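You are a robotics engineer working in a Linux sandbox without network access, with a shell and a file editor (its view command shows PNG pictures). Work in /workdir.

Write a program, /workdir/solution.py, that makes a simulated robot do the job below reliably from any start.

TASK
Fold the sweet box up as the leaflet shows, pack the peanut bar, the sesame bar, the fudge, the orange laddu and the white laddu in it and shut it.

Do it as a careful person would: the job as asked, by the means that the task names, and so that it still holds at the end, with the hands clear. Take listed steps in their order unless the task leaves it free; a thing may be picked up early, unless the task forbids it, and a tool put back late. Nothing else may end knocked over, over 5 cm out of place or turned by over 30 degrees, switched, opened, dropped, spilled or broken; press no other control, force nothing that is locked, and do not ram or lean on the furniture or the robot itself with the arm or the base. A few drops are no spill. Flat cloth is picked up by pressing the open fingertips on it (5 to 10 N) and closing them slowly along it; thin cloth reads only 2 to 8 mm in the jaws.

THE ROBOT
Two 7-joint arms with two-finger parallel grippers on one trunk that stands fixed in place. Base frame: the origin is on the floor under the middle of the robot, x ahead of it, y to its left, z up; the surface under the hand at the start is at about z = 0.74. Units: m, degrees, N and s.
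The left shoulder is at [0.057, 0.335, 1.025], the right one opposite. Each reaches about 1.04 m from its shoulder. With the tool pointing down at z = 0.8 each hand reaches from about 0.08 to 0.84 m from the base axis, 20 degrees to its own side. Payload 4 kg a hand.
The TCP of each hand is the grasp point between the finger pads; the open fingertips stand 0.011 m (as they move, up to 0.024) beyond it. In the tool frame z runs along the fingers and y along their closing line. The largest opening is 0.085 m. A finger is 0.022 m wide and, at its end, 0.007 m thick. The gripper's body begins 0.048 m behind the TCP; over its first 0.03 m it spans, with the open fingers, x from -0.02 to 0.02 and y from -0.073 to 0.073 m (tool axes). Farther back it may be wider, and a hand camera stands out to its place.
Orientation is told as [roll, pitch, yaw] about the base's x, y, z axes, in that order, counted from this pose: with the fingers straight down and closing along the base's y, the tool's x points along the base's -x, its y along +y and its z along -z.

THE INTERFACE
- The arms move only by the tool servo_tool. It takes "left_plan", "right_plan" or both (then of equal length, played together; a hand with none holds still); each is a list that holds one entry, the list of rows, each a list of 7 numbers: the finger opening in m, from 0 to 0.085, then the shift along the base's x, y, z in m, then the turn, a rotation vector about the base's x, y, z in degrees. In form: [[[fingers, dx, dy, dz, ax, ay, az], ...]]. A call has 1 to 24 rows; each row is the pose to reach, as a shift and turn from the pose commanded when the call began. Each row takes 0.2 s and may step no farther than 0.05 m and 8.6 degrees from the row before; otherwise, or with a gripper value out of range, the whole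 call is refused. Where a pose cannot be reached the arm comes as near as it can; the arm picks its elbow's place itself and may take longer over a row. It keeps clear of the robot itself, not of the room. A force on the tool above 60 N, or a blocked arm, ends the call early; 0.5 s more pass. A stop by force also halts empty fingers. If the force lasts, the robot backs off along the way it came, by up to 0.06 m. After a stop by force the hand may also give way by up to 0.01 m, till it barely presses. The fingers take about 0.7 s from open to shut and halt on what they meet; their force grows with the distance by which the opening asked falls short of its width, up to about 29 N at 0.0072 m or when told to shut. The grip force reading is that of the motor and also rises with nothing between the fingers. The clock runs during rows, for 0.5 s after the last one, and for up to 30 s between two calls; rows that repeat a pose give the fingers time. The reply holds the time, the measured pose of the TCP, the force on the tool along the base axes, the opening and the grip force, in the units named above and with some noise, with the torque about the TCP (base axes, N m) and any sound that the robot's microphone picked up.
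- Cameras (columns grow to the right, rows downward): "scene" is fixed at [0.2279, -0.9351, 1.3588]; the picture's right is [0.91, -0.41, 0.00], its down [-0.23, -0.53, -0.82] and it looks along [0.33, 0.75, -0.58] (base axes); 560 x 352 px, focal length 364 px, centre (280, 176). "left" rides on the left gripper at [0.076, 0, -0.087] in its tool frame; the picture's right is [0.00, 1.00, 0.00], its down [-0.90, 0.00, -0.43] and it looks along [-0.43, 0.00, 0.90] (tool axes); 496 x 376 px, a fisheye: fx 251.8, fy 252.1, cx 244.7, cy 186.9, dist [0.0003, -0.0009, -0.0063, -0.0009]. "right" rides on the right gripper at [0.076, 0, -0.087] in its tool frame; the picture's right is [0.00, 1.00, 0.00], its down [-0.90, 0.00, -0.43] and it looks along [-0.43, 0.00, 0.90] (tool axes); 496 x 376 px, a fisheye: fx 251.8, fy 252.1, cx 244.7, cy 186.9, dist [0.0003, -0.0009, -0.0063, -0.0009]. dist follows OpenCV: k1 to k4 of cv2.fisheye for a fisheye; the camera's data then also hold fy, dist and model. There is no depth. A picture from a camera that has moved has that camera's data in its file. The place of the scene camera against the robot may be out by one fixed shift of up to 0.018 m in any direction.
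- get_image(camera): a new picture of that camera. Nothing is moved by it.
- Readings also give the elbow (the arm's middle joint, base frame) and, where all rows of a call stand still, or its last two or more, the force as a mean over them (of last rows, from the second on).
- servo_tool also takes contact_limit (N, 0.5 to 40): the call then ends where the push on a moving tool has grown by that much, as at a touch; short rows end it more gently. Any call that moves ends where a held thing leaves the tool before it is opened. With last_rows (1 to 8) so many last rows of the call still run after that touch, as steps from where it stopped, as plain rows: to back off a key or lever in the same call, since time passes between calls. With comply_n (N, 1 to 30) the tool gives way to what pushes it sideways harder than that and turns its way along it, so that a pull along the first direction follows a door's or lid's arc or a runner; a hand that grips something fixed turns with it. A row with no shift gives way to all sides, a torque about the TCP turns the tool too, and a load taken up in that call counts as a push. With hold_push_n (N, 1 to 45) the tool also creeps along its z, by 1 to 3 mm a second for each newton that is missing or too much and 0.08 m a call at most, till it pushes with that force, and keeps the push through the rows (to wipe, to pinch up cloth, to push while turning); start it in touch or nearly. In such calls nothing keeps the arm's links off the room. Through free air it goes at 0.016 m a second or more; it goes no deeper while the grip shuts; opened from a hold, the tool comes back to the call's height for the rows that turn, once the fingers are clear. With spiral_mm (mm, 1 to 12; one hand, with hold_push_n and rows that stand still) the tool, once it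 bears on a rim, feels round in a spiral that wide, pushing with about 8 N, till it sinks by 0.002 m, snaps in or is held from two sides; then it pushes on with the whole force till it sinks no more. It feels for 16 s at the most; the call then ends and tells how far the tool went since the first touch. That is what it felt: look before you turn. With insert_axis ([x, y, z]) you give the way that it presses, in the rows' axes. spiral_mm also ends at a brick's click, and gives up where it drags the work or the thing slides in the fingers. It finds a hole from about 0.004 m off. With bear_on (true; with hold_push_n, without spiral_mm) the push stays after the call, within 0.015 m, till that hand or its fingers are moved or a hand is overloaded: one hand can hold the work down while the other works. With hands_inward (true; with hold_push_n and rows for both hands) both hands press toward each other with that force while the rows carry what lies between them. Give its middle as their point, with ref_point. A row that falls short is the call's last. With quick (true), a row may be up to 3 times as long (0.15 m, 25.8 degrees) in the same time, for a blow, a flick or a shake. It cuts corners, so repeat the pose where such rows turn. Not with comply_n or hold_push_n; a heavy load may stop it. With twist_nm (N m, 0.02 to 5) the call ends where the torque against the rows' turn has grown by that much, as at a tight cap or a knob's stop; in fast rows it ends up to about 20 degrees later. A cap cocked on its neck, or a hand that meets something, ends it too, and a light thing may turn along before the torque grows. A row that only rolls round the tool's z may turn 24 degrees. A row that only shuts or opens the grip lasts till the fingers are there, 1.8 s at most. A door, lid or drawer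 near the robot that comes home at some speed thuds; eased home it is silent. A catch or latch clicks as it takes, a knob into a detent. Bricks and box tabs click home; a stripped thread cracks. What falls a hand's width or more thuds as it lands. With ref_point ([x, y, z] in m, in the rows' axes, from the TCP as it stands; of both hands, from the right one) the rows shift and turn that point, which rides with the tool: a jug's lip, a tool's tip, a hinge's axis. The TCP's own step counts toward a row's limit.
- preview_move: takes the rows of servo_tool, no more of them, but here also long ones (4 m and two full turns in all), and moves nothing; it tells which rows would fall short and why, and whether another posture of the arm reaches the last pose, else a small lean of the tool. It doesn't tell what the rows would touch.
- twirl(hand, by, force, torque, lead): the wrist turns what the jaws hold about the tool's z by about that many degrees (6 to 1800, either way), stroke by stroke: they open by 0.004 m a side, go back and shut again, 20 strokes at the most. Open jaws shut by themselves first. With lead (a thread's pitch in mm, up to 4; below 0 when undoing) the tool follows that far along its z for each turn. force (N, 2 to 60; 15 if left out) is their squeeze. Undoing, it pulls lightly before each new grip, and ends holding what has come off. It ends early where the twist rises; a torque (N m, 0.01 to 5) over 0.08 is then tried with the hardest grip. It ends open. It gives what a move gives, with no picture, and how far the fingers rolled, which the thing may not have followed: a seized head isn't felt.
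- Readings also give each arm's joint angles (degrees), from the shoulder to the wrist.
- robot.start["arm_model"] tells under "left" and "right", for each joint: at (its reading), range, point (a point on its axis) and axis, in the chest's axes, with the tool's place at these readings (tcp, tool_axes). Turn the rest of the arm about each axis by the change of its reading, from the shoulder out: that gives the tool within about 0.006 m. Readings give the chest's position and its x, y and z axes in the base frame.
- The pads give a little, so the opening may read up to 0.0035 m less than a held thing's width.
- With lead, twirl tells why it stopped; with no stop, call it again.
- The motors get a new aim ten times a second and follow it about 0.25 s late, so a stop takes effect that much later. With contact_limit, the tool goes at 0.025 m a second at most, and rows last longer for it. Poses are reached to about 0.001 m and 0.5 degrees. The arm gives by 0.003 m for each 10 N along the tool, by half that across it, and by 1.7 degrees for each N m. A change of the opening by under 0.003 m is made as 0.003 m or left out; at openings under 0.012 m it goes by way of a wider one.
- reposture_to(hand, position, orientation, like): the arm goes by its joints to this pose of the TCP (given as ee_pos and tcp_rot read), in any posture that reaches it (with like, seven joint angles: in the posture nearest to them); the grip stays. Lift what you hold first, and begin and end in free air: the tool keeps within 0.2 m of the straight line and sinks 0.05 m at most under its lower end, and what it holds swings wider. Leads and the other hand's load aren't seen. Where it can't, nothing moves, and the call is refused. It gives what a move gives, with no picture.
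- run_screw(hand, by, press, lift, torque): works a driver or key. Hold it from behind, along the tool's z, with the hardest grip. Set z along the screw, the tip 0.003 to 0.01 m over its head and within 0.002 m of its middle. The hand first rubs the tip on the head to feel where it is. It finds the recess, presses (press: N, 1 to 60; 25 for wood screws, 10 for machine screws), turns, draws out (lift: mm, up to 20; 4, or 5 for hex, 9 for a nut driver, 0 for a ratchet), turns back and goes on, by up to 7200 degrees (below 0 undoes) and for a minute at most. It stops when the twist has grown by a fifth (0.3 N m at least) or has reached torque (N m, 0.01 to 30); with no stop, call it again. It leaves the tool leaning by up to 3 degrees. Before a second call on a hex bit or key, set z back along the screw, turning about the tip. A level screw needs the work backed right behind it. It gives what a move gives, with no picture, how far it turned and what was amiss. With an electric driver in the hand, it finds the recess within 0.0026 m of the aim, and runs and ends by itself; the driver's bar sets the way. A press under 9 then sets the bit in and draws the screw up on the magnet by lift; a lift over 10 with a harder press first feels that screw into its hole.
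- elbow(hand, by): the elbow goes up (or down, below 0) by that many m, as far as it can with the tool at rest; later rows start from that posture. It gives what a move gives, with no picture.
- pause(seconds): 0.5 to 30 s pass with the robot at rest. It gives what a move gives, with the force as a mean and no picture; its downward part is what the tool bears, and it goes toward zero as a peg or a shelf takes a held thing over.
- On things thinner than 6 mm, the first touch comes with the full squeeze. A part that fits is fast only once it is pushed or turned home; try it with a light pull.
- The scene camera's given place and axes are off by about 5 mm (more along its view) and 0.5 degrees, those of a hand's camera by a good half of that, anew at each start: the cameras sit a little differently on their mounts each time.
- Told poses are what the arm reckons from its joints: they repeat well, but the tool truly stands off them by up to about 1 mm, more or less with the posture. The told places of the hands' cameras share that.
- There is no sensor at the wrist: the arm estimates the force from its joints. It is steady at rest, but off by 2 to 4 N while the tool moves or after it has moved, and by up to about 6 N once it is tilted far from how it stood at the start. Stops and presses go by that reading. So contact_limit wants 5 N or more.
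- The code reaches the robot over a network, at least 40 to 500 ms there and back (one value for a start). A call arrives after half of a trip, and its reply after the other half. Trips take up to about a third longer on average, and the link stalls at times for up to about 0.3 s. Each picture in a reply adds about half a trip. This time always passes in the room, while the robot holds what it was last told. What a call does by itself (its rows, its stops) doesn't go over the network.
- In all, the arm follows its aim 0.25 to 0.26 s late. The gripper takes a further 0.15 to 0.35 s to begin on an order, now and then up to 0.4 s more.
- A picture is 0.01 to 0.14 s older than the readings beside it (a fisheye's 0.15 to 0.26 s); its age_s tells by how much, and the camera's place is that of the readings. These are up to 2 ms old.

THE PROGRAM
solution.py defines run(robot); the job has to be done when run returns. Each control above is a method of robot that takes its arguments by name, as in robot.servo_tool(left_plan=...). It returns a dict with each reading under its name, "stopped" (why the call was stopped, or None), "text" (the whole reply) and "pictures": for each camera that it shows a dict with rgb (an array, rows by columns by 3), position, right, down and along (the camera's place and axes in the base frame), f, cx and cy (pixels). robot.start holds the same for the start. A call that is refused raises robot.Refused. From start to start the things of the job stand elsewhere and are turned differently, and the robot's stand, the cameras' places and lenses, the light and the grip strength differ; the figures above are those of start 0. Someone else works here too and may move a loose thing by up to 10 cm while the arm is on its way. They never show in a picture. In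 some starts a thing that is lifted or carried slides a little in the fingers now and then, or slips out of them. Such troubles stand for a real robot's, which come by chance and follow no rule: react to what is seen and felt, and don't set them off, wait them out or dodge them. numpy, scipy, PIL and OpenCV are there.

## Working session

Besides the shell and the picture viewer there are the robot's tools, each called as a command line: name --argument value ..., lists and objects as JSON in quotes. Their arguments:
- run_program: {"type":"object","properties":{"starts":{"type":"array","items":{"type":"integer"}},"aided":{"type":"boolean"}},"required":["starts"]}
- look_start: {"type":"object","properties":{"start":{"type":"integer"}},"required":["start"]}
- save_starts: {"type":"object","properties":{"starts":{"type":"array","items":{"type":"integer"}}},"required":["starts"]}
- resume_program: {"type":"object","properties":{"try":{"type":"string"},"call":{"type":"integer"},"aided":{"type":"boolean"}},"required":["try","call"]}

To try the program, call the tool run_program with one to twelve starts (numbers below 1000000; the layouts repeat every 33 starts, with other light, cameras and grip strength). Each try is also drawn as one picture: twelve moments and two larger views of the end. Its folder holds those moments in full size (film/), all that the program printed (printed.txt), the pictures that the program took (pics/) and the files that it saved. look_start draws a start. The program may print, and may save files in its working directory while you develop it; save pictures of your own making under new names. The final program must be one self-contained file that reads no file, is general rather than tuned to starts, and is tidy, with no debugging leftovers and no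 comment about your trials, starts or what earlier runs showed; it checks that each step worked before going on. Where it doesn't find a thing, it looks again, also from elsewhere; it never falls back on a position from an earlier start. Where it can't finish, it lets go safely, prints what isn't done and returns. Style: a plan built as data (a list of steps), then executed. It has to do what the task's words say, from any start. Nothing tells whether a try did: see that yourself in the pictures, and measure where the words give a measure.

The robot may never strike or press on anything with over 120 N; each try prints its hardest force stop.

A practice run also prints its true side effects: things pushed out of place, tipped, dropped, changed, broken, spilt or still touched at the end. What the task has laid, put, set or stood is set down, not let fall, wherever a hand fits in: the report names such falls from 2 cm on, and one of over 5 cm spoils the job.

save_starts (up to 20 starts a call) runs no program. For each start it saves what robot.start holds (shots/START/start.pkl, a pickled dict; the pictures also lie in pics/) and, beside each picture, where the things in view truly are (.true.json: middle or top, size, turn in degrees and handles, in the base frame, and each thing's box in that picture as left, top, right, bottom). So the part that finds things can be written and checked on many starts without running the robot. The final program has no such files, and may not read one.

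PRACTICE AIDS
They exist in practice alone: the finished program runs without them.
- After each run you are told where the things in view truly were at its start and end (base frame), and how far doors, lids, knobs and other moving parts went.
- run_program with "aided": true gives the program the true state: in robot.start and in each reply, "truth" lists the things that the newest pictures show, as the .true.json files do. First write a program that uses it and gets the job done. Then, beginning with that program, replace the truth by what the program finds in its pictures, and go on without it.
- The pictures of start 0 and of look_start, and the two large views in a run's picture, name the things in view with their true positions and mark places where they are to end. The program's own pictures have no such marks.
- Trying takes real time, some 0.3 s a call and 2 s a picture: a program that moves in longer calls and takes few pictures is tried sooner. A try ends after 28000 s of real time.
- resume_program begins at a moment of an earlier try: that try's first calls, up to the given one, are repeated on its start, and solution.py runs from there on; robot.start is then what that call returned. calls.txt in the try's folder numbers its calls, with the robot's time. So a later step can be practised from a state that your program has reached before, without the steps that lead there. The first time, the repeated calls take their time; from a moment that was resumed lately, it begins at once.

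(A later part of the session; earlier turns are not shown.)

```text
truly, at the start (base frame, m): sweet box middle [0.596, -0.326, 0.741], turned 172.0 degrees; peanut bar middle [0.62, 0.061, 0.75], turned 104.0 degrees; sweet box inside top [0.596, -0.328, 0.743], turned 172.0 degrees; sesame bar middle [0.528, 0.067, 0.75], turned -9.0 degrees; fudge middle [0.634, 0.146, 0.751], turned 8.0 degrees; orange laddu middle [0.517, 0.189, 0.756], turned -37.0 degrees; white laddu middle [0.756, 0.044, 0.756], turned -58.0 degrees; sweet box right side middle [0.48, -0.31, 0.741], turned to 0.0 degrees (shut 90.0, open 0.0); sweet box right back ear middle [0.463, -0.431, 0.741], turned to 0.0 degrees (shut 90.0, open 0.0); sweet box back wall middle [0.579, -0.447, 0.741], turned to -0.0 degrees (shut 90.0, open 0.0); sweet box right front ear middle [0.496, -0.189, 0.741], turned to -0.0 degrees (shut 90.0, open 0.0); sweet box front wall middle [0.612, -0.205, 0.741], turned to -0.0 degrees (shut 90.0, open 0.0); sweet box left side middle [0.712, -0.342, 0.741], turned to 0.0 degrees (shut 90.0, open 0.0); sweet box wall top middle [0.616, -0.177, 0.741], turned to -0.0 degrees (shut 90.0, open 0.0); sweet box left back ear middle [0.695, -0.463, 0.741], turned to 0.0 degrees (shut 90.0, open 0.0); sweet box right lid wing middle [0.457, -0.552, 0.741], turned to 0.0 degrees (shut 90.0, open 0.0)
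truly, at the end (base frame, m): sweet box inside top [0.515, -0.164, 0.743], turned 180.0 degrees; sweet box wall top middle [0.516, -0.069, 0.793], turned to 89.8 degrees (shut 90.0, open 0.0); sweet box front wall middle [0.516, -0.066, 0.767], turned to 89.4 degrees (shut 90.0, open 0.0); sweet box inner wall middle [0.516, -0.073, 0.767], turned to 89.4 degrees (shut 90.0, open 0.0); sweet box lid flap middle [0.516, -0.077, 0.769], turned to 86.4 degrees (shut 90.0, open 0.0); sweet box back wall middle [0.515, -0.26, 0.767], turned to 87.6 degrees (shut 90.0, open 0.0); sweet box lid middle [0.515, -0.169, 0.791], turned to 93.3 degrees (shut 90.0, open 0.0); sweet box right lid wing middle [0.429, -0.166, 0.771], turned to 91.2 degrees (shut 90.0, open 0.0); sweet box right side middle [0.424, -0.162, 0.767], turned to 89.4 degrees (shut 90.0, open 0.0); sweet box left lid wing middle [0.603, -0.167, 0.771], turned to 89.3 degrees (shut 90.0, open 0.0); sweet box left side middle [0.607, -0.163, 0.767], turned to 89.4 degrees (shut 90.0, open 0.0); leaflet middle [0.905, -0.363, 0.873], turned -88.0 degrees
truly, parts that move: sweet box right side turns from 90 (shut) to 0 (open) degrees: 0 at the start, 0 to 161.5 on the way, 89.4 at the end; sweet box right back ear turns from 90 (shut) to 0 (open) degrees: 0 at the start, -78.2 to 172 on the way, 89.4 at the end; sweet box back wall turns from 90 (shut) to 0 (open) degrees: -0 at the start, -0.7 to 90.5 on the way, 87.6 at the end; sweet box right front ear turns from 90 (shut) to 0 (open) degrees: -0 at the start, -78.3 to 132.8 on the way, 89.6 at the end; sweet box front wall turns from 90 (shut) to 0 (open) degrees: -0 at the start, -0 to 92.1 on the way, 89.4 at the end; sweet box left side turns from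 90 (shut) to 0 (open) degrees: 0 at the start, 0 to 161 on the way, 89.4 at the end; sweet box wall top turns from 90 (shut) to 0 (open) degrees: -0 at the start, -0 to 92.7 on the way, 89.8 at the end; sweet box left back ear turns from 90 (shut) to 0 (open) degrees: 0 at the start, -77.5 to 172 on the way, 89.5 at the end

start 69: the program ran to its end; ended at 523 s after 349 calls; force stops 0; side effects: none; picture: runs/074_start69/film.png
truly, at the start (base frame, m): sweet box middle [0.57, -0.239, 0.741], turned 172.0 degrees; peanut bar middle [0.498, 0.151, 0.75], turned -3.0 degrees; sweet box inside top [0.57, -0.241, 0.743], turned 172.0 degrees; sesame bar middle [0.698, 0.043, 0.75], turned 9.0 degrees; fudge middle [0.813, -0.026, 0.751], turned 92.0 degrees; orange laddu middle [0.601, 0.072, 0.756], turned 17.0 degrees; white laddu middle [0.5, 0.028, 0.756], turned 155.0 degrees; sweet box right side middle [0.454, -0.223, 0.741], turned to 0.0 degrees (shut 90.0, open 0.0); sweet box right front ear middle [0.472, -0.101, 0.741], turned to -0.0 degrees (shut 90.0, open 0.0); sweet box front wall middle [0.588, -0.118, 0.741], turned to -0.0 degrees (shut 90.0, open 0.0); sweet box right back ear middle [0.437, -0.343, 0.741], turned to 0.0 degrees (shut 90.0, open 0.0); sweet box wall top middle [0.592, -0.09, 0.741], turned to -0.0 degrees (shut 90.0, open 0.0); sweet box back wall middle [0.552, -0.36, 0.741], turned to -0.0 degrees (shut 90.0, open 0.0); sweet box inner wall middle [0.596, -0.062, 0.741], turned to 0.0 degrees (shut 90.0, open 0.0); sweet box left side middle [0.686, -0.256, 0.741], turned to 0.0 degrees (shut 90.0, open 0.0); sweet box left front ear middle [0.703, -0.135, 0.741], turned to -0.0 degrees (shut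 90.0, open 0.0)
truly, at the end (base frame, m): sweet box inside top [0.521, -0.16, 0.743], turned 180.0 degrees; sweet box wall top middle [0.521, -0.064, 0.793], turned to 89.7 degrees (shut 90.0, open 0.0); sweet box front wall middle [0.521, -0.061, 0.767], turned to 89.4 degrees (shut 90.0, open 0.0); sweet box inner wall middle [0.521, -0.068, 0.767], turned to 89.5 degrees (shut 90.0, open 0.0); sweet box lid flap middle [0.521, -0.073, 0.768], turned to 86.3 degrees (shut 90.0, open 0.0); sweet box back wall middle [0.52, -0.256, 0.767], turned to 87.6 degrees (shut 90.0, open 0.0); sweet box lid middle [0.521, -0.165, 0.791], turned to 93.4 degrees (shut 90.0, open 0.0); sweet box right lid wing middle [0.434, -0.162, 0.771], turned to 89.5 degrees (shut 90.0, open 0.0); sweet box right side middle [0.429, -0.158, 0.767], turned to 89.4 degrees (shut 90.0, open 0.0); sweet box left lid wing middle [0.608, -0.162, 0.771], turned to 88.6 degrees (shut 90.0, open 0.0); sweet box left side middle [0.613, -0.158, 0.767], turned to 89.4 degrees (shut 90.0, open 0.0)
truly, parts that move: sweet box right side turns from 90 (shut) to 0 (open) degrees: 0 at the start, 0 to 160.7 on the way, 89.4 at the end; sweet box right front ear turns from 90 (shut) to 0 (open) degrees: -0 at the start, -73.7 to 130.9 on the way, 89.6 at the end; sweet box front wall turns from 90 (shut) to 0 (open) degrees: -0 at the start, -0 to 92 on the way, 89.4 at the end; sweet box right back ear turns from 90 (shut) to 0 (open) degrees: 0 at the start, -73.7 to 172 on the way, 89.5 at the end; sweet box wall top turns from 90 (shut) to 0 (open) degrees: -0 at the start, -0 to 92.5 on the way, 89.7 at the end; sweet box back wall turns from 90 (shut) to 0 (open) degrees: -0 at the start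, -0.8 to 90.5 on the way, 87.6 at the end; sweet box inner wall turns from 90 (shut) to 0 (open) degrees: 0 at the start, 0 to 121.6 on the way, 89.5 at the end; sweet box left side turns from 90 (shut) to 0 (open) degrees: 0 at the start, 0 to 161 on the way, 89.4 at the end

start 70: the program ran to its end; ended at 634 s after 382 calls; force stops 0; side effects: none; picture: runs/074_start70/film.png
truly, at the start (base frame, m): sweet box middle [0.665, -0.069, 0.741], turned 158.0 degrees; peanut bar middle [0.685, 0.198, 0.75], turned 87.0 degrees; sweet box inside top [0.665, -0.07, 0.743], turned 158.0 degrees; sesame bar middle [0.669, 0.347, 0.75], turned 55.0 degrees; fudge middle [0.535, 0.15, 0.751], turned 1.0 degrees; orange laddu middle [0.59, 0.221, 0.756], turned 112.0 degrees; white laddu middle [0.777, 0.311, 0.756], turned 127.0 degrees; sweet box right back ear middle [0.512, -0.139, 0.741], turned to 0.0 degrees (shut 90.0, open 0.0); sweet box right side middle [0.556, -0.026, 0.741], turned to 0.0 degrees (shut 90.0, open 0.0); sweet box back wall middle [0.621, -0.183, 0.741], turned to -0.0 degrees (shut 90.0, open 0.0); sweet box right lid wing middle [0.477, -0.255, 0.741], turned to 0.0 degrees (shut 90.0, open 0.0); sweet box lid middle [0.578, -0.291, 0.741], turned to 0.0 degrees (shut 90.0, open 0.0); sweet box right front ear middle [0.602, 0.088, 0.741], turned to -0.0 degrees (shut 90.0, open 0.0); sweet box left back ear middle [0.73, -0.225, 0.741], turned to 0.0 degrees (shut 90.0, open 0.0); sweet box left side middle [0.774, -0.112, 0.741], turned to 0.0 degrees (shut 90.0, open 0.0); sweet box front wall middle [0.71, 0.045, 0.741], turned to -0.0 degrees (shut 90.0, open 0.0)
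truly, at the end (base frame, m): sweet box inside top [0.568, -0.104, 0.743], turned 180.0 degrees; sweet box wall top middle [0.568, -0.009, 0.793], turned to 87.5 degrees (shut 90.0, open 0.0); sweet box front wall middle [0.568, -0.006, 0.767], turned to 89.4 degrees (shut 90.0, open 0.0); sweet box inner wall middle [0.568, -0.013, 0.768], turned to 91.7 degrees (shut 90.0, open 0.0); sweet box lid flap middle [0.568, -0.017, 0.767], turned to 86.5 degrees (shut 90.0, open 0.0); sweet box back wall middle [0.567, -0.2, 0.767], turned to 88.0 degrees (shut 90.0, open 0.0); sweet box lid middle [0.568, -0.109, 0.79], turned to 93.3 degrees (shut 90.0, open 0.0); sweet box right lid wing middle [0.481, -0.106, 0.77], turned to 91.7 degrees (shut 90.0, open 0.0); sweet box right side middle [0.476, -0.102, 0.767], turned to 89.4 degrees (shut 90.0, open 0.0); sweet box left lid wing middle [0.655, -0.107, 0.77], turned to 89.0 degrees (shut 90.0, open 0.0); sweet box left side middle [0.66, -0.103, 0.767], turned to 89.4 degrees (shut 90.0, open 0.0)
truly, parts that move: sweet box right back ear turns from 90 (shut) to 0 (open) degrees: 0 at the start, -78.9 to 172 on the way, 89.5 at the end; sweet box right side turns from 90 (shut) to 0 (open) degrees: 0 at the start, 0 to 161.3 on the way, 89.4 at the end; sweet box back wall turns from 90 (shut) to 0 (open) degrees: -0 at the start, -2 to 90.5 on the way, 88 at the end; sweet box right lid wing turns from 90 (shut) to 0 (open) degrees: 0 at the start, 0 to 172 on the way, 91.7 at the end; sweet box lid turns from 90 (shut) to 0 (open) degrees: 0 at the start, -1.3 to 93.3 on the way, 93.3 at the end; sweet box right front ear turns from 90 (shut) to 0 (open) degrees: -0 at the start, -78.9 to 133.4 on the way,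 89.6 at the end; sweet box left back ear turns from 90 (shut) to 0 (open) degrees: 0 at the start, -76.6 to 172 on the way, 89.5 at the end; sweet box left side turns from 90 (shut) to 0 (open) degrees: 0 at the start, 0 to 160.8 on the way, 89.4 at the end

start 71: the program ran to its end; ended at 580 s after 369 calls; force stops 0; side effects: none; picture: runs/074_start71/film.png
truly, at the start (base frame, m): sweet box middle [0.588, -0.304, 0.741], turned 170.0 degrees; peanut bar middle [0.503, 0.052, 0.75], turned -34.0 degrees; sweet box inside top [0.588, -0.306, 0.743], turned 170.0 degrees; sesame bar middle [0.746, -0.006, 0.75], turned 2.0 degrees; fudge middle [0.604, -0.009, 0.751], turned 96.0 degrees; orange laddu middle [0.623, 0.128, 0.756], turned 122.0 degrees; white laddu middle [0.846, 0.07, 0.756], turned 83.0 degrees; sweet box right side middle [0.472, -0.285, 0.741], turned to 0.0 degrees (shut 90.0, open 0.0); sweet box back wall middle [0.568, -0.425, 0.741], turned to -0.0 degrees (shut 90.0, open 0.0); sweet box right back ear middle [0.452, -0.405, 0.741], turned to 0.0 degrees (shut 90.0, open 0.0); sweet box front wall middle [0.608, -0.183, 0.741], turned to -0.0 degrees (shut 90.0, open 0.0); sweet box right front ear middle [0.493, -0.164, 0.741], turned to -0.0 degrees (shut 90.0, open 0.0); sweet box left side middle [0.704, -0.323, 0.741], turned to 0.0 degrees (shut 90.0, open 0.0); sweet box wall top middle [0.613, -0.155, 0.741], turned to -0.0 degrees (shut 90.0, open 0.0); sweet box left back ear middle [0.683, -0.444, 0.741], turned to 0.0 degrees (shut 90.0, open 0.0); sweet box inner wall middle [0.618, -0.127, 0.741], turned to 0.0 degrees (shut 90.0, open 0.0)
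truly, at the end (base frame, m): sweet box inside top [0.518, -0.155, 0.743], turned 180.0 degrees; sweet box wall top middle [0.518, -0.06, 0.793], turned to 88.9 degrees (shut 90.0, open 0.0); sweet box front wall middle [0.518, -0.057, 0.767], turned to 89.4 degrees (shut 90.0, open 0.0); sweet box inner wall middle [0.518, -0.064, 0.768], turned to 90.3 degrees (shut 90.0, open 0.0); sweet box lid flap middle [0.518, -0.068, 0.769], turned to 86.6 degrees (shut 90.0, open 0.0); sweet box back wall middle [0.517, -0.251, 0.767], turned to 87.6 degrees (shut 90.0, open 0.0); sweet box lid middle [0.518, -0.16, 0.791], turned to 93.2 degrees (shut 90.0, open 0.0); sweet box right lid wing middle [0.431, -0.157, 0.771], turned to 91.5 degrees (shut 90.0, open 0.0); sweet box right side middle [0.426, -0.153, 0.767], turned to 89.4 degrees (shut 90.0, open 0.0); sweet box left lid wing middle [0.605, -0.158, 0.771], turned to 89.0 degrees (shut 90.0, open 0.0); sweet box left side middle [0.609, -0.154, 0.767], turned to 89.4 degrees (shut 90.0, open 0.0)
truly, parts that move: sweet box right side turns from 90 (shut) to 0 (open) degrees: 0 at the start, 0 to 161.4 on the way, 89.4 at the end; sweet box back wall turns from 90 (shut) to 0 (open) degrees: -0 at the start, -1.1 to 90.5 on the way, 87.6 at the end; sweet box right back ear turns from 90 (shut) to 0 (open) degrees: 0 at the start, -78.9 to 172 on the way, 89.5 at the end; sweet box front wall turns from 90 (shut) to 0 (open) degrees: -0 at the start, -0 to 91.8 on the way, 89.4 at the end; sweet box right front ear turns from 90 (shut) to 0 (open) degrees: -0 at the start, -78.9 to 133.3 on the way, 89.6 at the end; sweet box left side turns from 90 (shut) to 0 (open) degrees: 0 at the start, 0 to 160.7 on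 the way, 89.4 at the end; sweet box wall top turns from 90 (shut) to 0 (open) degrees: -0 at the start, -0 to 91.8 on the way, 88.9 at the end; sweet box left back ear turns from 90 (shut) to 0 (open) degrees: 0 at the start, -76.1 to 172 on the way, 89.5 at the end

start 72: the program ran to its end; ended at 782 s after 404 calls; force stops 0; side effects: none; picture: runs/074_start72/film.png
truly, at the start (base frame, m): sweet box middle [0.632, -0.28, 0.741], turned 166.0 degrees; peanut bar middle [0.779, 0.12, 0.75], turned -14.0 degrees; sweet box inside top [0.632, -0.281, 0.743], turned 166.0 degrees; sesame bar middle [0.544, 0.156, 0.75], turned 136.0 degrees; fudge middle [0.58, -0.016, 0.751], turned -50.0 degrees; orange laddu middle [0.454, -0.078, 0.756], turned -30.0 degrees; white laddu middle [0.71, 0.001, 0.756], turned -29.0 degrees; sweet box right side middle [0.518, -0.252, 0.741], turned to 0.0 degrees (shut 90.0, open 0.0); sweet box right back ear middle [0.489, -0.37, 0.741], turned to 0.0 degrees (shut 90.0, open 0.0); sweet box right front ear middle [0.548, -0.133, 0.741], turned to -0.0 degrees (shut 90.0, open 0.0); sweet box back wall middle [0.603, -0.398, 0.741], turned to -0.0 degrees (shut 90.0, open 0.0); sweet box front wall middle [0.661, -0.161, 0.741], turned to -0.0 degrees (shut 90.0, open 0.0); sweet box right lid wing middle [0.47, -0.49, 0.741], turned to 0.0 degrees (shut 90.0, open 0.0); sweet box wall top middle [0.668, -0.133, 0.741], turned to -0.0 degrees (shut 90.0, open 0.0); sweet box inner wall middle [0.675, -0.105, 0.741], turned to 0.0 degrees (shut 90.0, open 0.0); sweet box lid middle [0.575, -0.512, 0.741], turned to 0.0 degrees (shut 90.0, open 0.0)
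truly, at the end (base frame, m): sweet box inside top [0.518, -0.162, 0.743], turned 180.0 degrees; sweet box wall top middle [0.518, -0.067, 0.793], turned to 89.3 degrees (shut 90.0, open 0.0); sweet box front wall middle [0.518, -0.063, 0.767], turned to 89.4 degrees (shut 90.0, open 0.0); sweet box lid flap middle [0.518, -0.075, 0.769], turned to 87.6 degrees (shut 90.0, open 0.0); sweet box inner wall middle [0.518, -0.07, 0.767], turned to 89.9 degrees (shut 90.0, open 0.0); sweet box back wall middle [0.517, -0.257, 0.767], turned to 88.4 degrees (shut 90.0, open 0.0); sweet box lid middle [0.518, -0.166, 0.791], turned to 92.3 degrees (shut 90.0, open 0.0); sweet box right lid wing middle [0.431, -0.163, 0.771], turned to 91.3 degrees (shut 90.0, open 0.0); sweet box right side middle [0.426, -0.16, 0.767], turned to 89.3 degrees (shut 90.0, open 0.0); sweet box left lid wing middle [0.604, -0.164, 0.771], turned to 91.5 degrees (shut 90.0, open 0.0); sweet box left side middle [0.609, -0.161, 0.767], turned to 89.3 degrees (shut 90.0, open 0.0)
truly, parts that move: sweet box right side turns from 90 (shut) to 0 (open) degrees: 0 at the start, 0 to 161.5 on the way, 89.3 at the end; sweet box right back ear turns from 90 (shut) to 0 (open) degrees: 0 at the start, -78.9 to 172 on the way, 89.5 at the end; sweet box right front ear turns from 90 (shut) to 0 (open) degrees: -0 at the start, -78.9 to 134.4 on the way, 89.6 at the end; sweet box back wall turns from 90 (shut) to 0 (open) degrees: -0 at the start, -1.4 to 90.5 on the way, 88.4 at the end; sweet box front wall turns from 90 (shut) to 0 (open) degrees: -0 at the start, -0 to 91.7 on the way, 89.4 at the end; sweet box right lid wing turns from 90 (shut) to 0 (open) degrees: 0 at the start, 0 to 166.5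 on the way, 91.3 at the end; sweet box wall top turns from 90 (shut) to 0 (open) degrees: -0 at the start, -0 to 91.9 on the way, 89.3 at the end; sweet box inner wall turns from 90 (shut) to 0 (open) degrees: 0 at the start, 0 to 119.5 on the way, 89.9 at the end

start 73: the program ran to its end; ended at 586 s after 367 calls; force stops 0; side effects: none; picture: runs/074_start73/film.png
truly, at the start (base frame, m): sweet box middle [0.617, -0.252, 0.741], turned 170.0 degrees; peanut bar middle [0.711, 0.009, 0.75], turned 177.0 degrees; sweet box inside top [0.617, -0.253, 0.743], turned 170.0 degrees; sesame bar middle [0.574, 0.138, 0.75], turned 110.0 degrees; fudge middle [0.498, 0.004, 0.751], turned 4.0 degrees; orange laddu middle [0.581, 0.048, 0.756], turned 95.0 degrees; white laddu middle [0.461, 0.141, 0.756], turned -33.0 degrees; sweet box right side middle [0.502, -0.231, 0.741], turned to 0.0 degrees (shut 90.0, open 0.0); sweet box right front ear middle [0.524, -0.11, 0.741], turned to -0.0 degrees (shut 90.0, open 0.0); sweet box right back ear middle [0.48, -0.351, 0.741], turned to 0.0 degrees (shut 90.0, open 0.0); sweet box front wall middle [0.639, -0.131, 0.741], turned to -0.0 degrees (shut 90.0, open 0.0); sweet box wall top middle [0.644, -0.103, 0.741], turned to -0.0 degrees (shut 90.0, open 0.0); sweet box back wall middle [0.595, -0.372, 0.741], turned to -0.0 degrees (shut 90.0, open 0.0); sweet box inner wall middle [0.649, -0.075, 0.741], turned to 0.0 degrees (shut 90.0, open 0.0); sweet box left side middle [0.732, -0.273, 0.741], turned to 0.0 degrees (shut 90.0, open 0.0); sweet box right lid wing middle [0.469, -0.472, 0.741], turned to 0.0 degrees (shut 90.0, open 0.0)
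truly, at the end (base frame, m): sweet box inside top [0.518, -0.164, 0.743], turned 180.0 degrees; sweet box wall top middle [0.519, -0.069, 0.793], turned to 88.7 degrees (shut 90.0, open 0.0); sweet box front wall middle [0.519, -0.065, 0.767], turned to 89.4 degrees (shut 90.0, open 0.0); sweet box inner wall middle [0.519, -0.072, 0.768], turned to 90.5 degrees (shut 90.0, open 0.0); sweet box lid flap middle [0.519, -0.077, 0.768], turned to 87.1 degrees (shut 90.0, open 0.0); sweet box back wall middle [0.517, -0.26, 0.767], turned to 88.2 degrees (shut 90.0, open 0.0); sweet box lid middle [0.518, -0.169, 0.791], turned to 92.8 degrees (shut 90.0, open 0.0); sweet box right lid wing middle [0.432, -0.165, 0.771], turned to 93.1 degrees (shut 90.0, open 0.0); sweet box right side middle [0.426, -0.161, 0.767], turned to 89.4 degrees (shut 90.0, open 0.0); sweet box left lid wing middle [0.605, -0.166, 0.771], turned to 89.6 degrees (shut 90.0, open 0.0); sweet box left side middle [0.61, -0.163, 0.767], turned to 89.4 degrees (shut 90.0, open 0.0)
truly, parts that move: sweet box right side turns from 90 (shut) to 0 (open) degrees: 0 at the start, 0 to 161.4 on the way, 89.4 at the end; sweet box right front ear turns from 90 (shut) to 0 (open) degrees: -0 at the start, -78.9 to 133.9 on the way, 89.6 at the end; sweet box right back ear turns from 90 (shut) to 0 (open) degrees: 0 at the start, -78.9 to 172 on the way, 89.5 at the end; sweet box front wall turns from 90 (shut) to 0 (open) degrees: -0 at the start, -0 to 92.2 on the way, 89.4 at the end; sweet box wall top turns from 90 (shut) to 0 (open) degrees: -0 at the start, -0 to 91.5 on the way, 88.7 at the end; sweet box back wall turns from 90 (shut) to 0 (open) degrees: -0 at the start, -0.7 to 90.5 on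 the way, 88.2 at the end; sweet box inner wall turns from 90 (shut) to 0 (open) degrees: 0 at the start, 0 to 121 on the way, 90.5 at the end; sweet box left side turns from 90 (shut) to 0 (open) degrees: 0 at the start, 0 to 160.5 on the way, 89.4 at the end

start 74: the program ran to its end; ended at 617 s after 367 calls; force stops 0; side effects: none; picture: runs/074_start74/film.png
truly, at the start (base frame, m): sweet box middle [0.621, -0.279, 0.741], turned -165.0 degrees; peanut bar middle [0.556, 0.202, 0.75], turned -46.0 degrees; sweet box inside top [0.621, -0.281, 0.743], turned -165.0 degrees; sesame bar middle [0.851, 0.179, 0.75], turned -44.0 degrees; fudge middle [0.542, 0.027, 0.751], turned -146.0 degrees; orange laddu middle [0.658, 0.17, 0.756], turned -67.0 degrees; white laddu middle [0.707, 0.003, 0.756], turned -107.0 degrees; sweet box right side middle [0.508, -0.31, 0.741], turned to 0.0 degrees (shut 90.0, open 0.0); sweet box right front ear middle [0.475, -0.192, 0.741], turned to -0.0 degrees (shut 90.0, open 0.0); sweet box front wall middle [0.588, -0.161, 0.741], turned to -0.0 degrees (shut 90.0, open 0.0); sweet box wall top middle [0.581, -0.134, 0.741], turned to -0.0 degrees (shut 90.0, open 0.0); sweet box right back ear middle [0.54, -0.428, 0.741], turned to 0.0 degrees (shut 90.0, open 0.0); sweet box inner wall middle [0.573, -0.106, 0.741], turned to 0.0 degrees (shut 90.0, open 0.0); sweet box back wall middle [0.653, -0.397, 0.741], turned to -0.0 degrees (shut 90.0, open 0.0); sweet box left side middle [0.734, -0.248, 0.741], turned to 0.0 degrees (shut 90.0, open 0.0); sweet box left front ear middle [0.701, -0.13, 0.741], turned to -0.0 degrees (shut 90.0, open 0.0)
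truly, at the end (base frame, m): sweet box inside top [0.568, -0.106, 0.743], turned -180.0 degrees; sweet box wall top middle [0.567, -0.01, 0.793], turned to 88.8 degrees (shut 90.0, open 0.0); sweet box front wall middle [0.567, -0.007, 0.767], turned to 89.4 degrees (shut 90.0, open 0.0); sweet box inner wall middle [0.567, -0.014, 0.768], turned to 90.4 degrees (shut 90.0, open 0.0); sweet box lid flap middle [0.567, -0.019, 0.769], turned to 86.5 degrees (shut 90.0, open 0.0); sweet box back wall middle [0.568, -0.202, 0.767], turned to 87.6 degrees (shut 90.0, open 0.0); sweet box lid middle [0.568, -0.111, 0.791], turned to 93.2 degrees (shut 90.0, open 0.0); sweet box right lid wing middle [0.482, -0.108, 0.771], turned to 92.9 degrees (shut 90.0, open 0.0); sweet box right side middle [0.476, -0.104, 0.767], turned to 89.4 degrees (shut 90.0, open 0.0); sweet box left lid wing middle [0.655, -0.107, 0.771], turned to 89.5 degrees (shut 90.0, open 0.0); sweet box left side middle [0.66, -0.104, 0.767], turned to 89.4 degrees (shut 90.0, open 0.0)
truly, parts that move: sweet box right side turns from 90 (shut) to 0 (open) degrees: 0 at the start, 0 to 161.5 on the way, 89.4 at the end; sweet box right front ear turns from 90 (shut) to 0 (open) degrees: -0 at the start, -78.9 to 133 on the way, 89.6 at the end; sweet box front wall turns from 90 (shut) to 0 (open) degrees: -0 at the start, -0 to 91.5 on the way, 89.4 at the end; sweet box wall top turns from 90 (shut) to 0 (open) degrees: -0 at the start, -0 to 91.1 on the way, 88.8 at the end; sweet box right back ear turns from 90 (shut) to 0 (open) degrees: 0 at the start, -78.9 to 172 on the way, 89.6 at the end; sweet box inner wall turns from 90 (shut) to 0 (open) degrees: 0 at the start, 0 to 117 on the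 way, 90.4 at the end; sweet box back wall turns from 90 (shut) to 0 (open) degrees: -0 at the start, -1 to 90.5 on the way, 87.6 at the end; sweet box left side turns from 90 (shut) to 0 (open) degrees: 0 at the start, 0 to 160.8 on the way, 89.4 at the end

start 75: the program ran to its end; ended at 533 s after 344 calls; force stops 0; side effects: none; picture: runs/074_start75/film.png
truly, at the start (base frame, m): sweet box middle [0.543, -0.111, 0.741], turned 157.0 degrees; peanut bar middle [0.653, 0.105, 0.75], turned 82.0 degrees; sweet box inside top [0.542, -0.113, 0.743], turned 157.0 degrees; sesame bar middle [0.664, 0.295, 0.75], turned -155.0 degrees; fudge middle [0.434, 0.195, 0.751], turned -75.0 degrees; orange laddu middle [0.549, 0.164, 0.756], turned 31.0 degrees; white laddu middle [0.552, 0.249, 0.756], turned 147.0 degrees; sweet box back wall middle [0.495, -0.224, 0.741], turned to -0.0 degrees (shut 90.0, open 0.0); sweet box right back ear middle [0.388, -0.177, 0.741], turned to 0.0 degrees (shut 90.0, open 0.0); sweet box right side middle [0.435, -0.065, 0.741], turned to 0.0 degrees (shut 90.0, open 0.0); sweet box left back ear middle [0.603, -0.27, 0.741], turned to 0.0 degrees (shut 90.0, open 0.0); sweet box left side middle [0.651, -0.158, 0.741], turned to 0.0 degrees (shut 90.0, open 0.0); sweet box lid middle [0.449, -0.331, 0.741], turned to 0.0 degrees (shut 90.0, open 0.0); sweet box front wall middle [0.591, 0.001, 0.741], turned to -0.0 degrees (shut 90.0, open 0.0); sweet box right lid wing middle [0.349, -0.292, 0.741], turned to 0.0 degrees (shut 90.0, open 0.0); sweet box left lid wing middle [0.546, -0.377, 0.741], turned to 0.0 degrees (shut 90.0, open 0.0)
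truly, at the end (base frame, m): sweet box wall top middle [0.469, -0.111, 0.793], turned to 90.3 degrees (shut 90.0, open 0.0); sweet box front wall middle [0.47, -0.107, 0.767], turned to 89.4 degrees (shut 90.0, open 0.0); sweet box lid flap middle [0.469, -0.119, 0.77], turned to 86.7 degrees (shut 90.0, open 0.0); sweet box inner wall middle [0.469, -0.114, 0.767], turned to 88.9 degrees (shut 90.0, open 0.0); sweet box back wall middle [0.469, -0.302, 0.767], turned to 87.5 degrees (shut 90.0, open 0.0); sweet box lid middle [0.469, -0.211, 0.792], turned to 93.0 degrees (shut 90.0, open 0.0); sweet box right lid wing middle [0.382, -0.208, 0.771], turned to 89.0 degrees (shut 90.0, open 0.0); sweet box right side middle [0.377, -0.204, 0.767], turned to 89.4 degrees (shut 90.0, open 0.0); sweet box left lid wing middle [0.557, -0.208, 0.771], turned to 88.2 degrees (shut 90.0, open 0.0); sweet box left side middle [0.561, -0.204, 0.767], turned to 89.4 degrees (shut 90.0, open 0.0); leaflet middle [0.843, -0.27, 0.873], turned -95.0 degrees
truly, parts that move: sweet box back wall turns from 90 (shut) to 0 (open) degrees: -0 at the start, -0.9 to 90.5 on the way, 87.5 at the end; sweet box right back ear turns from 90 (shut) to 0 (open) degrees: 0 at the start, -77.6 to 172 on the way, 89.4 at the end; sweet box right side turns from 90 (shut) to 0 (open) degrees: 0 at the start, 0 to 161.4 on the way, 89.4 at the end; sweet box left back ear turns from 90 (shut) to 0 (open) degrees: 0 at the start, -78.7 to 172 on the way, 89.4 at the end; sweet box left side turns from 90 (shut) to 0 (open) degrees: 0 at the start, 0 to 161.3 on the way, 89.4 at the end; sweet box lid turns from 90 (shut) to 0 (open) degrees: 0 at the start, -1.3 to 93 on the way, 93 at the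 end; sweet box front wall turns from 90 (shut) to 0 (open) degrees: -0 at the start, -0 to 91.6 on the way, 89.4 at the end; sweet box right lid wing turns from 90 (shut) to 0 (open) degrees: 0 at the start, 0 to 167.7 on the way, 89 at the end

start 76: the program ran to its end; ended at 597 s after 362 calls; force stops 0; side effects: none; picture: runs/074_start76/film.png
truly, at the start (base frame, m): sweet box middle [0.51, -0.29, 0.741], turned 168.0 degrees; peanut bar middle [0.495, 0.019, 0.75], turned 86.0 degrees; sweet box inside top [0.51, -0.292, 0.743], turned 168.0 degrees; sesame bar middle [0.512, 0.112, 0.75], turned -128.0 degrees; fudge middle [0.699, 0.222, 0.751], turned 127.0 degrees; orange laddu middle [0.516, 0.235, 0.756], turned 58.0 degrees; white laddu middle [0.629, 0.105, 0.756], turned 23.0 degrees; sweet box right front ear middle [0.421, -0.146, 0.741], turned to -0.0 degrees (shut 90.0, open 0.0); sweet box front wall middle [0.535, -0.171, 0.741], turned to -0.0 degrees (shut 90.0, open 0.0); sweet box wall top middle [0.541, -0.142, 0.741], turned to -0.0 degrees (shut 90.0, open 0.0); sweet box right side middle [0.395, -0.266, 0.741], turned to -0.0 degrees (shut 90.0, open 0.0); sweet box inner wall middle [0.547, -0.115, 0.741], turned to 0.0 degrees (shut 90.0, open 0.0); sweet box left front ear middle [0.65, -0.195, 0.741], turned to -0.0 degrees (shut 90.0, open 0.0); sweet box right back ear middle [0.37, -0.385, 0.741], turned to 0.0 degrees (shut 90.0, open 0.0); sweet box left side middle [0.625, -0.315, 0.741], turned to 0.0 degrees (shut 90.0, open 0.0); sweet box back wall middle [0.485, -0.41, 0.741], turned to -0.0 degrees (shut 90.0, open 0.0)
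truly, at the end (base frame, m): sweet box inside top [0.468, -0.206, 0.743], turned 180.0 degrees; sweet box wall top middle [0.468, -0.111, 0.793], turned to 90.3 degrees (shut 90.0, open 0.0); sweet box front wall middle [0.468, -0.107, 0.767], turned to 89.4 degrees (shut 90.0, open 0.0); sweet box inner wall middle [0.468, -0.115, 0.767], turned to 88.9 degrees (shut 90.0, open 0.0); sweet box lid flap middle [0.468, -0.119, 0.769], turned to 86.8 degrees (shut 90.0, open 0.0); sweet box back wall middle [0.468, -0.302, 0.767], turned to 87.9 degrees (shut 90.0, open 0.0); sweet box lid middle [0.468, -0.211, 0.791], turned to 92.9 degrees (shut 90.0, open 0.0); sweet box right lid wing middle [0.382, -0.208, 0.771], turned to 92.2 degrees (shut 90.0, open 0.0); sweet box right side middle [0.376, -0.204, 0.767], turned to 89.4 degrees (shut 90.0, open 0.0); sweet box left lid wing middle [0.555, -0.208, 0.771], turned to 89.5 degrees (shut 90.0, open 0.0); sweet box left side middle [0.56, -0.204, 0.767], turned to 89.4 degrees (shut 90.0, open 0.0); leaflet middle [0.835, -0.208, 0.873], turned -91.0 degrees
truly, parts that move: sweet box right front ear turns from 90 (shut) to 0 (open) degrees: -0 at the start, -78.3 to 132.9 on the way, 89.6 at the end; sweet box front wall turns from 90 (shut) to 0 (open) degrees: -0 at the start, -0 to 91.5 on the way, 89.4 at the end; sweet box wall top turns from 90 (shut) to 0 (open) degrees: -0 at the start, -0 to 93 on the way, 90.3 at the end; sweet box right side turns from 90 (shut) to 0 (open) degrees: -0 at the start, -0 to 161.5 on the way, 89.4 at the end; sweet box inner wall turns from 90 (shut) to 0 (open) degrees: 0 at the start, 0 to 119.5 on the way, 88.9 at the end; sweet box left front ear turns from 90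 (shut) to 0 (open) degrees: -0 at the start, -78.6 to 134 on the way, 89.6 at the end; sweet box right back ear turns from 90 (shut) to 0 (open) degrees: 0 at the start, -78.2 to 172 on the way, 89.5 at the end; sweet box left side turns from 90 (shut) to 0 (open) degrees: 0 at the start, 0 to 161.3 on the way, 89.4 at the end
```

```bash
cd /workdir && ./lg 74 -q | grep -v "left the tool\|reposture\|click, click" | cut -c1-200
```

```text
03/14:09
## 074_start67
[21]XX 300 pack the fudge: the fudge has been moved
[24]== DONE t 616
## 074_start71
[24]== DONE t 579
## 074_start76
[24]== DONE t 596
## 074_start72
[2]XX 24 clear the work place: the fudge has been moved
[24]== DONE t 780
## 074_start57
[24]== DONE t 574
## 074_start75
[24]== DONE t 533
## 074_start56
[24]== DONE t 629
## 074_start74
[0]!J 5 right -32 65 -52 54 47 78 172
[24]== DONE t 617
## 074_start70
[9]XX 130 roll the inner wall in: the box isn't where it was
[24]== DONE t 634
## 074_start73
[24]== DONE t 586
## 074_start69
[24]== DONE t 523
## 074_start66
[24]== DONE t 589
```

```bash
cd /workdir && ls && wc -l src/*.py && cat mk.py
```

```text
__pycache__
base.py
box.py
core.py
dry.py
e.py
e1.py
e2.py
e3.py
e_close.py
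ed.py
fk.py
fl
h1.py
h2.py
h3.py
jstat.py
lay.py
lg
lib0.py
mk.py
mk.sh
pics
pv.py
runs
shots
show.py
solution.py
src
st
start0
sw.py
t_bare.py
t_drag.py
t_edge.py
t_edge2.py
t_edge3.py
t_fb.py
t_fit.py
t_gap.py
t_gr.py
t_in.py
t_s0.py
t_scan.py
t_sw.py
t_sw2.py
t_vis.py
tmp
  259 src/a_arms.py
  359 src/b_box.py
  156 src/c_sweets.py
  167 src/d_paths.py
  105 src/dev.py
  354 src/e_job.py
  393 src/f_pack.py
 1793 total
#!/usr/bin/env python3
# mk.py final | mk.py [stop=N] [att=N] [res=RUN:STEP] [hook=file]
import sys,glob,pickle,base64,zlib,py_compile
s=''.join(open(f).read() for f in sorted(glob.glob('/workdir/src/?_*.py')))
open('/workdir/core.py','w').write(s)
if sys.argv[1:]!=['final']:
    o=dict(a.split('=') for a in sys.argv[1:]); st=''
    if 'res' in o:
        r,i=o['res'].split(':'); d=glob.glob(f'/workdir/runs/{r}')[0]; b=pickle.load(open(d+'/states.pkl','rb'))[int(i)]
        st=base64.b64encode(zlib.compress(b)).decode(); print('resume',d.split('/')[-1],'call',pickle.loads(b)['n'])
    s+=open('/workdir/src/dev.py').read()+f"STOP={o.get('stop',99)}\nSTATE={st!r}\n"+(f"ATTEMPTS={o['att']}\n" if 'att' in o else '')+(open(o['hook']).read() if 'hook' in o else '')
open('/workdir/solution.py','w').write(s); py_compile.compile('/workdir/solution.py',doraise=True)
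```

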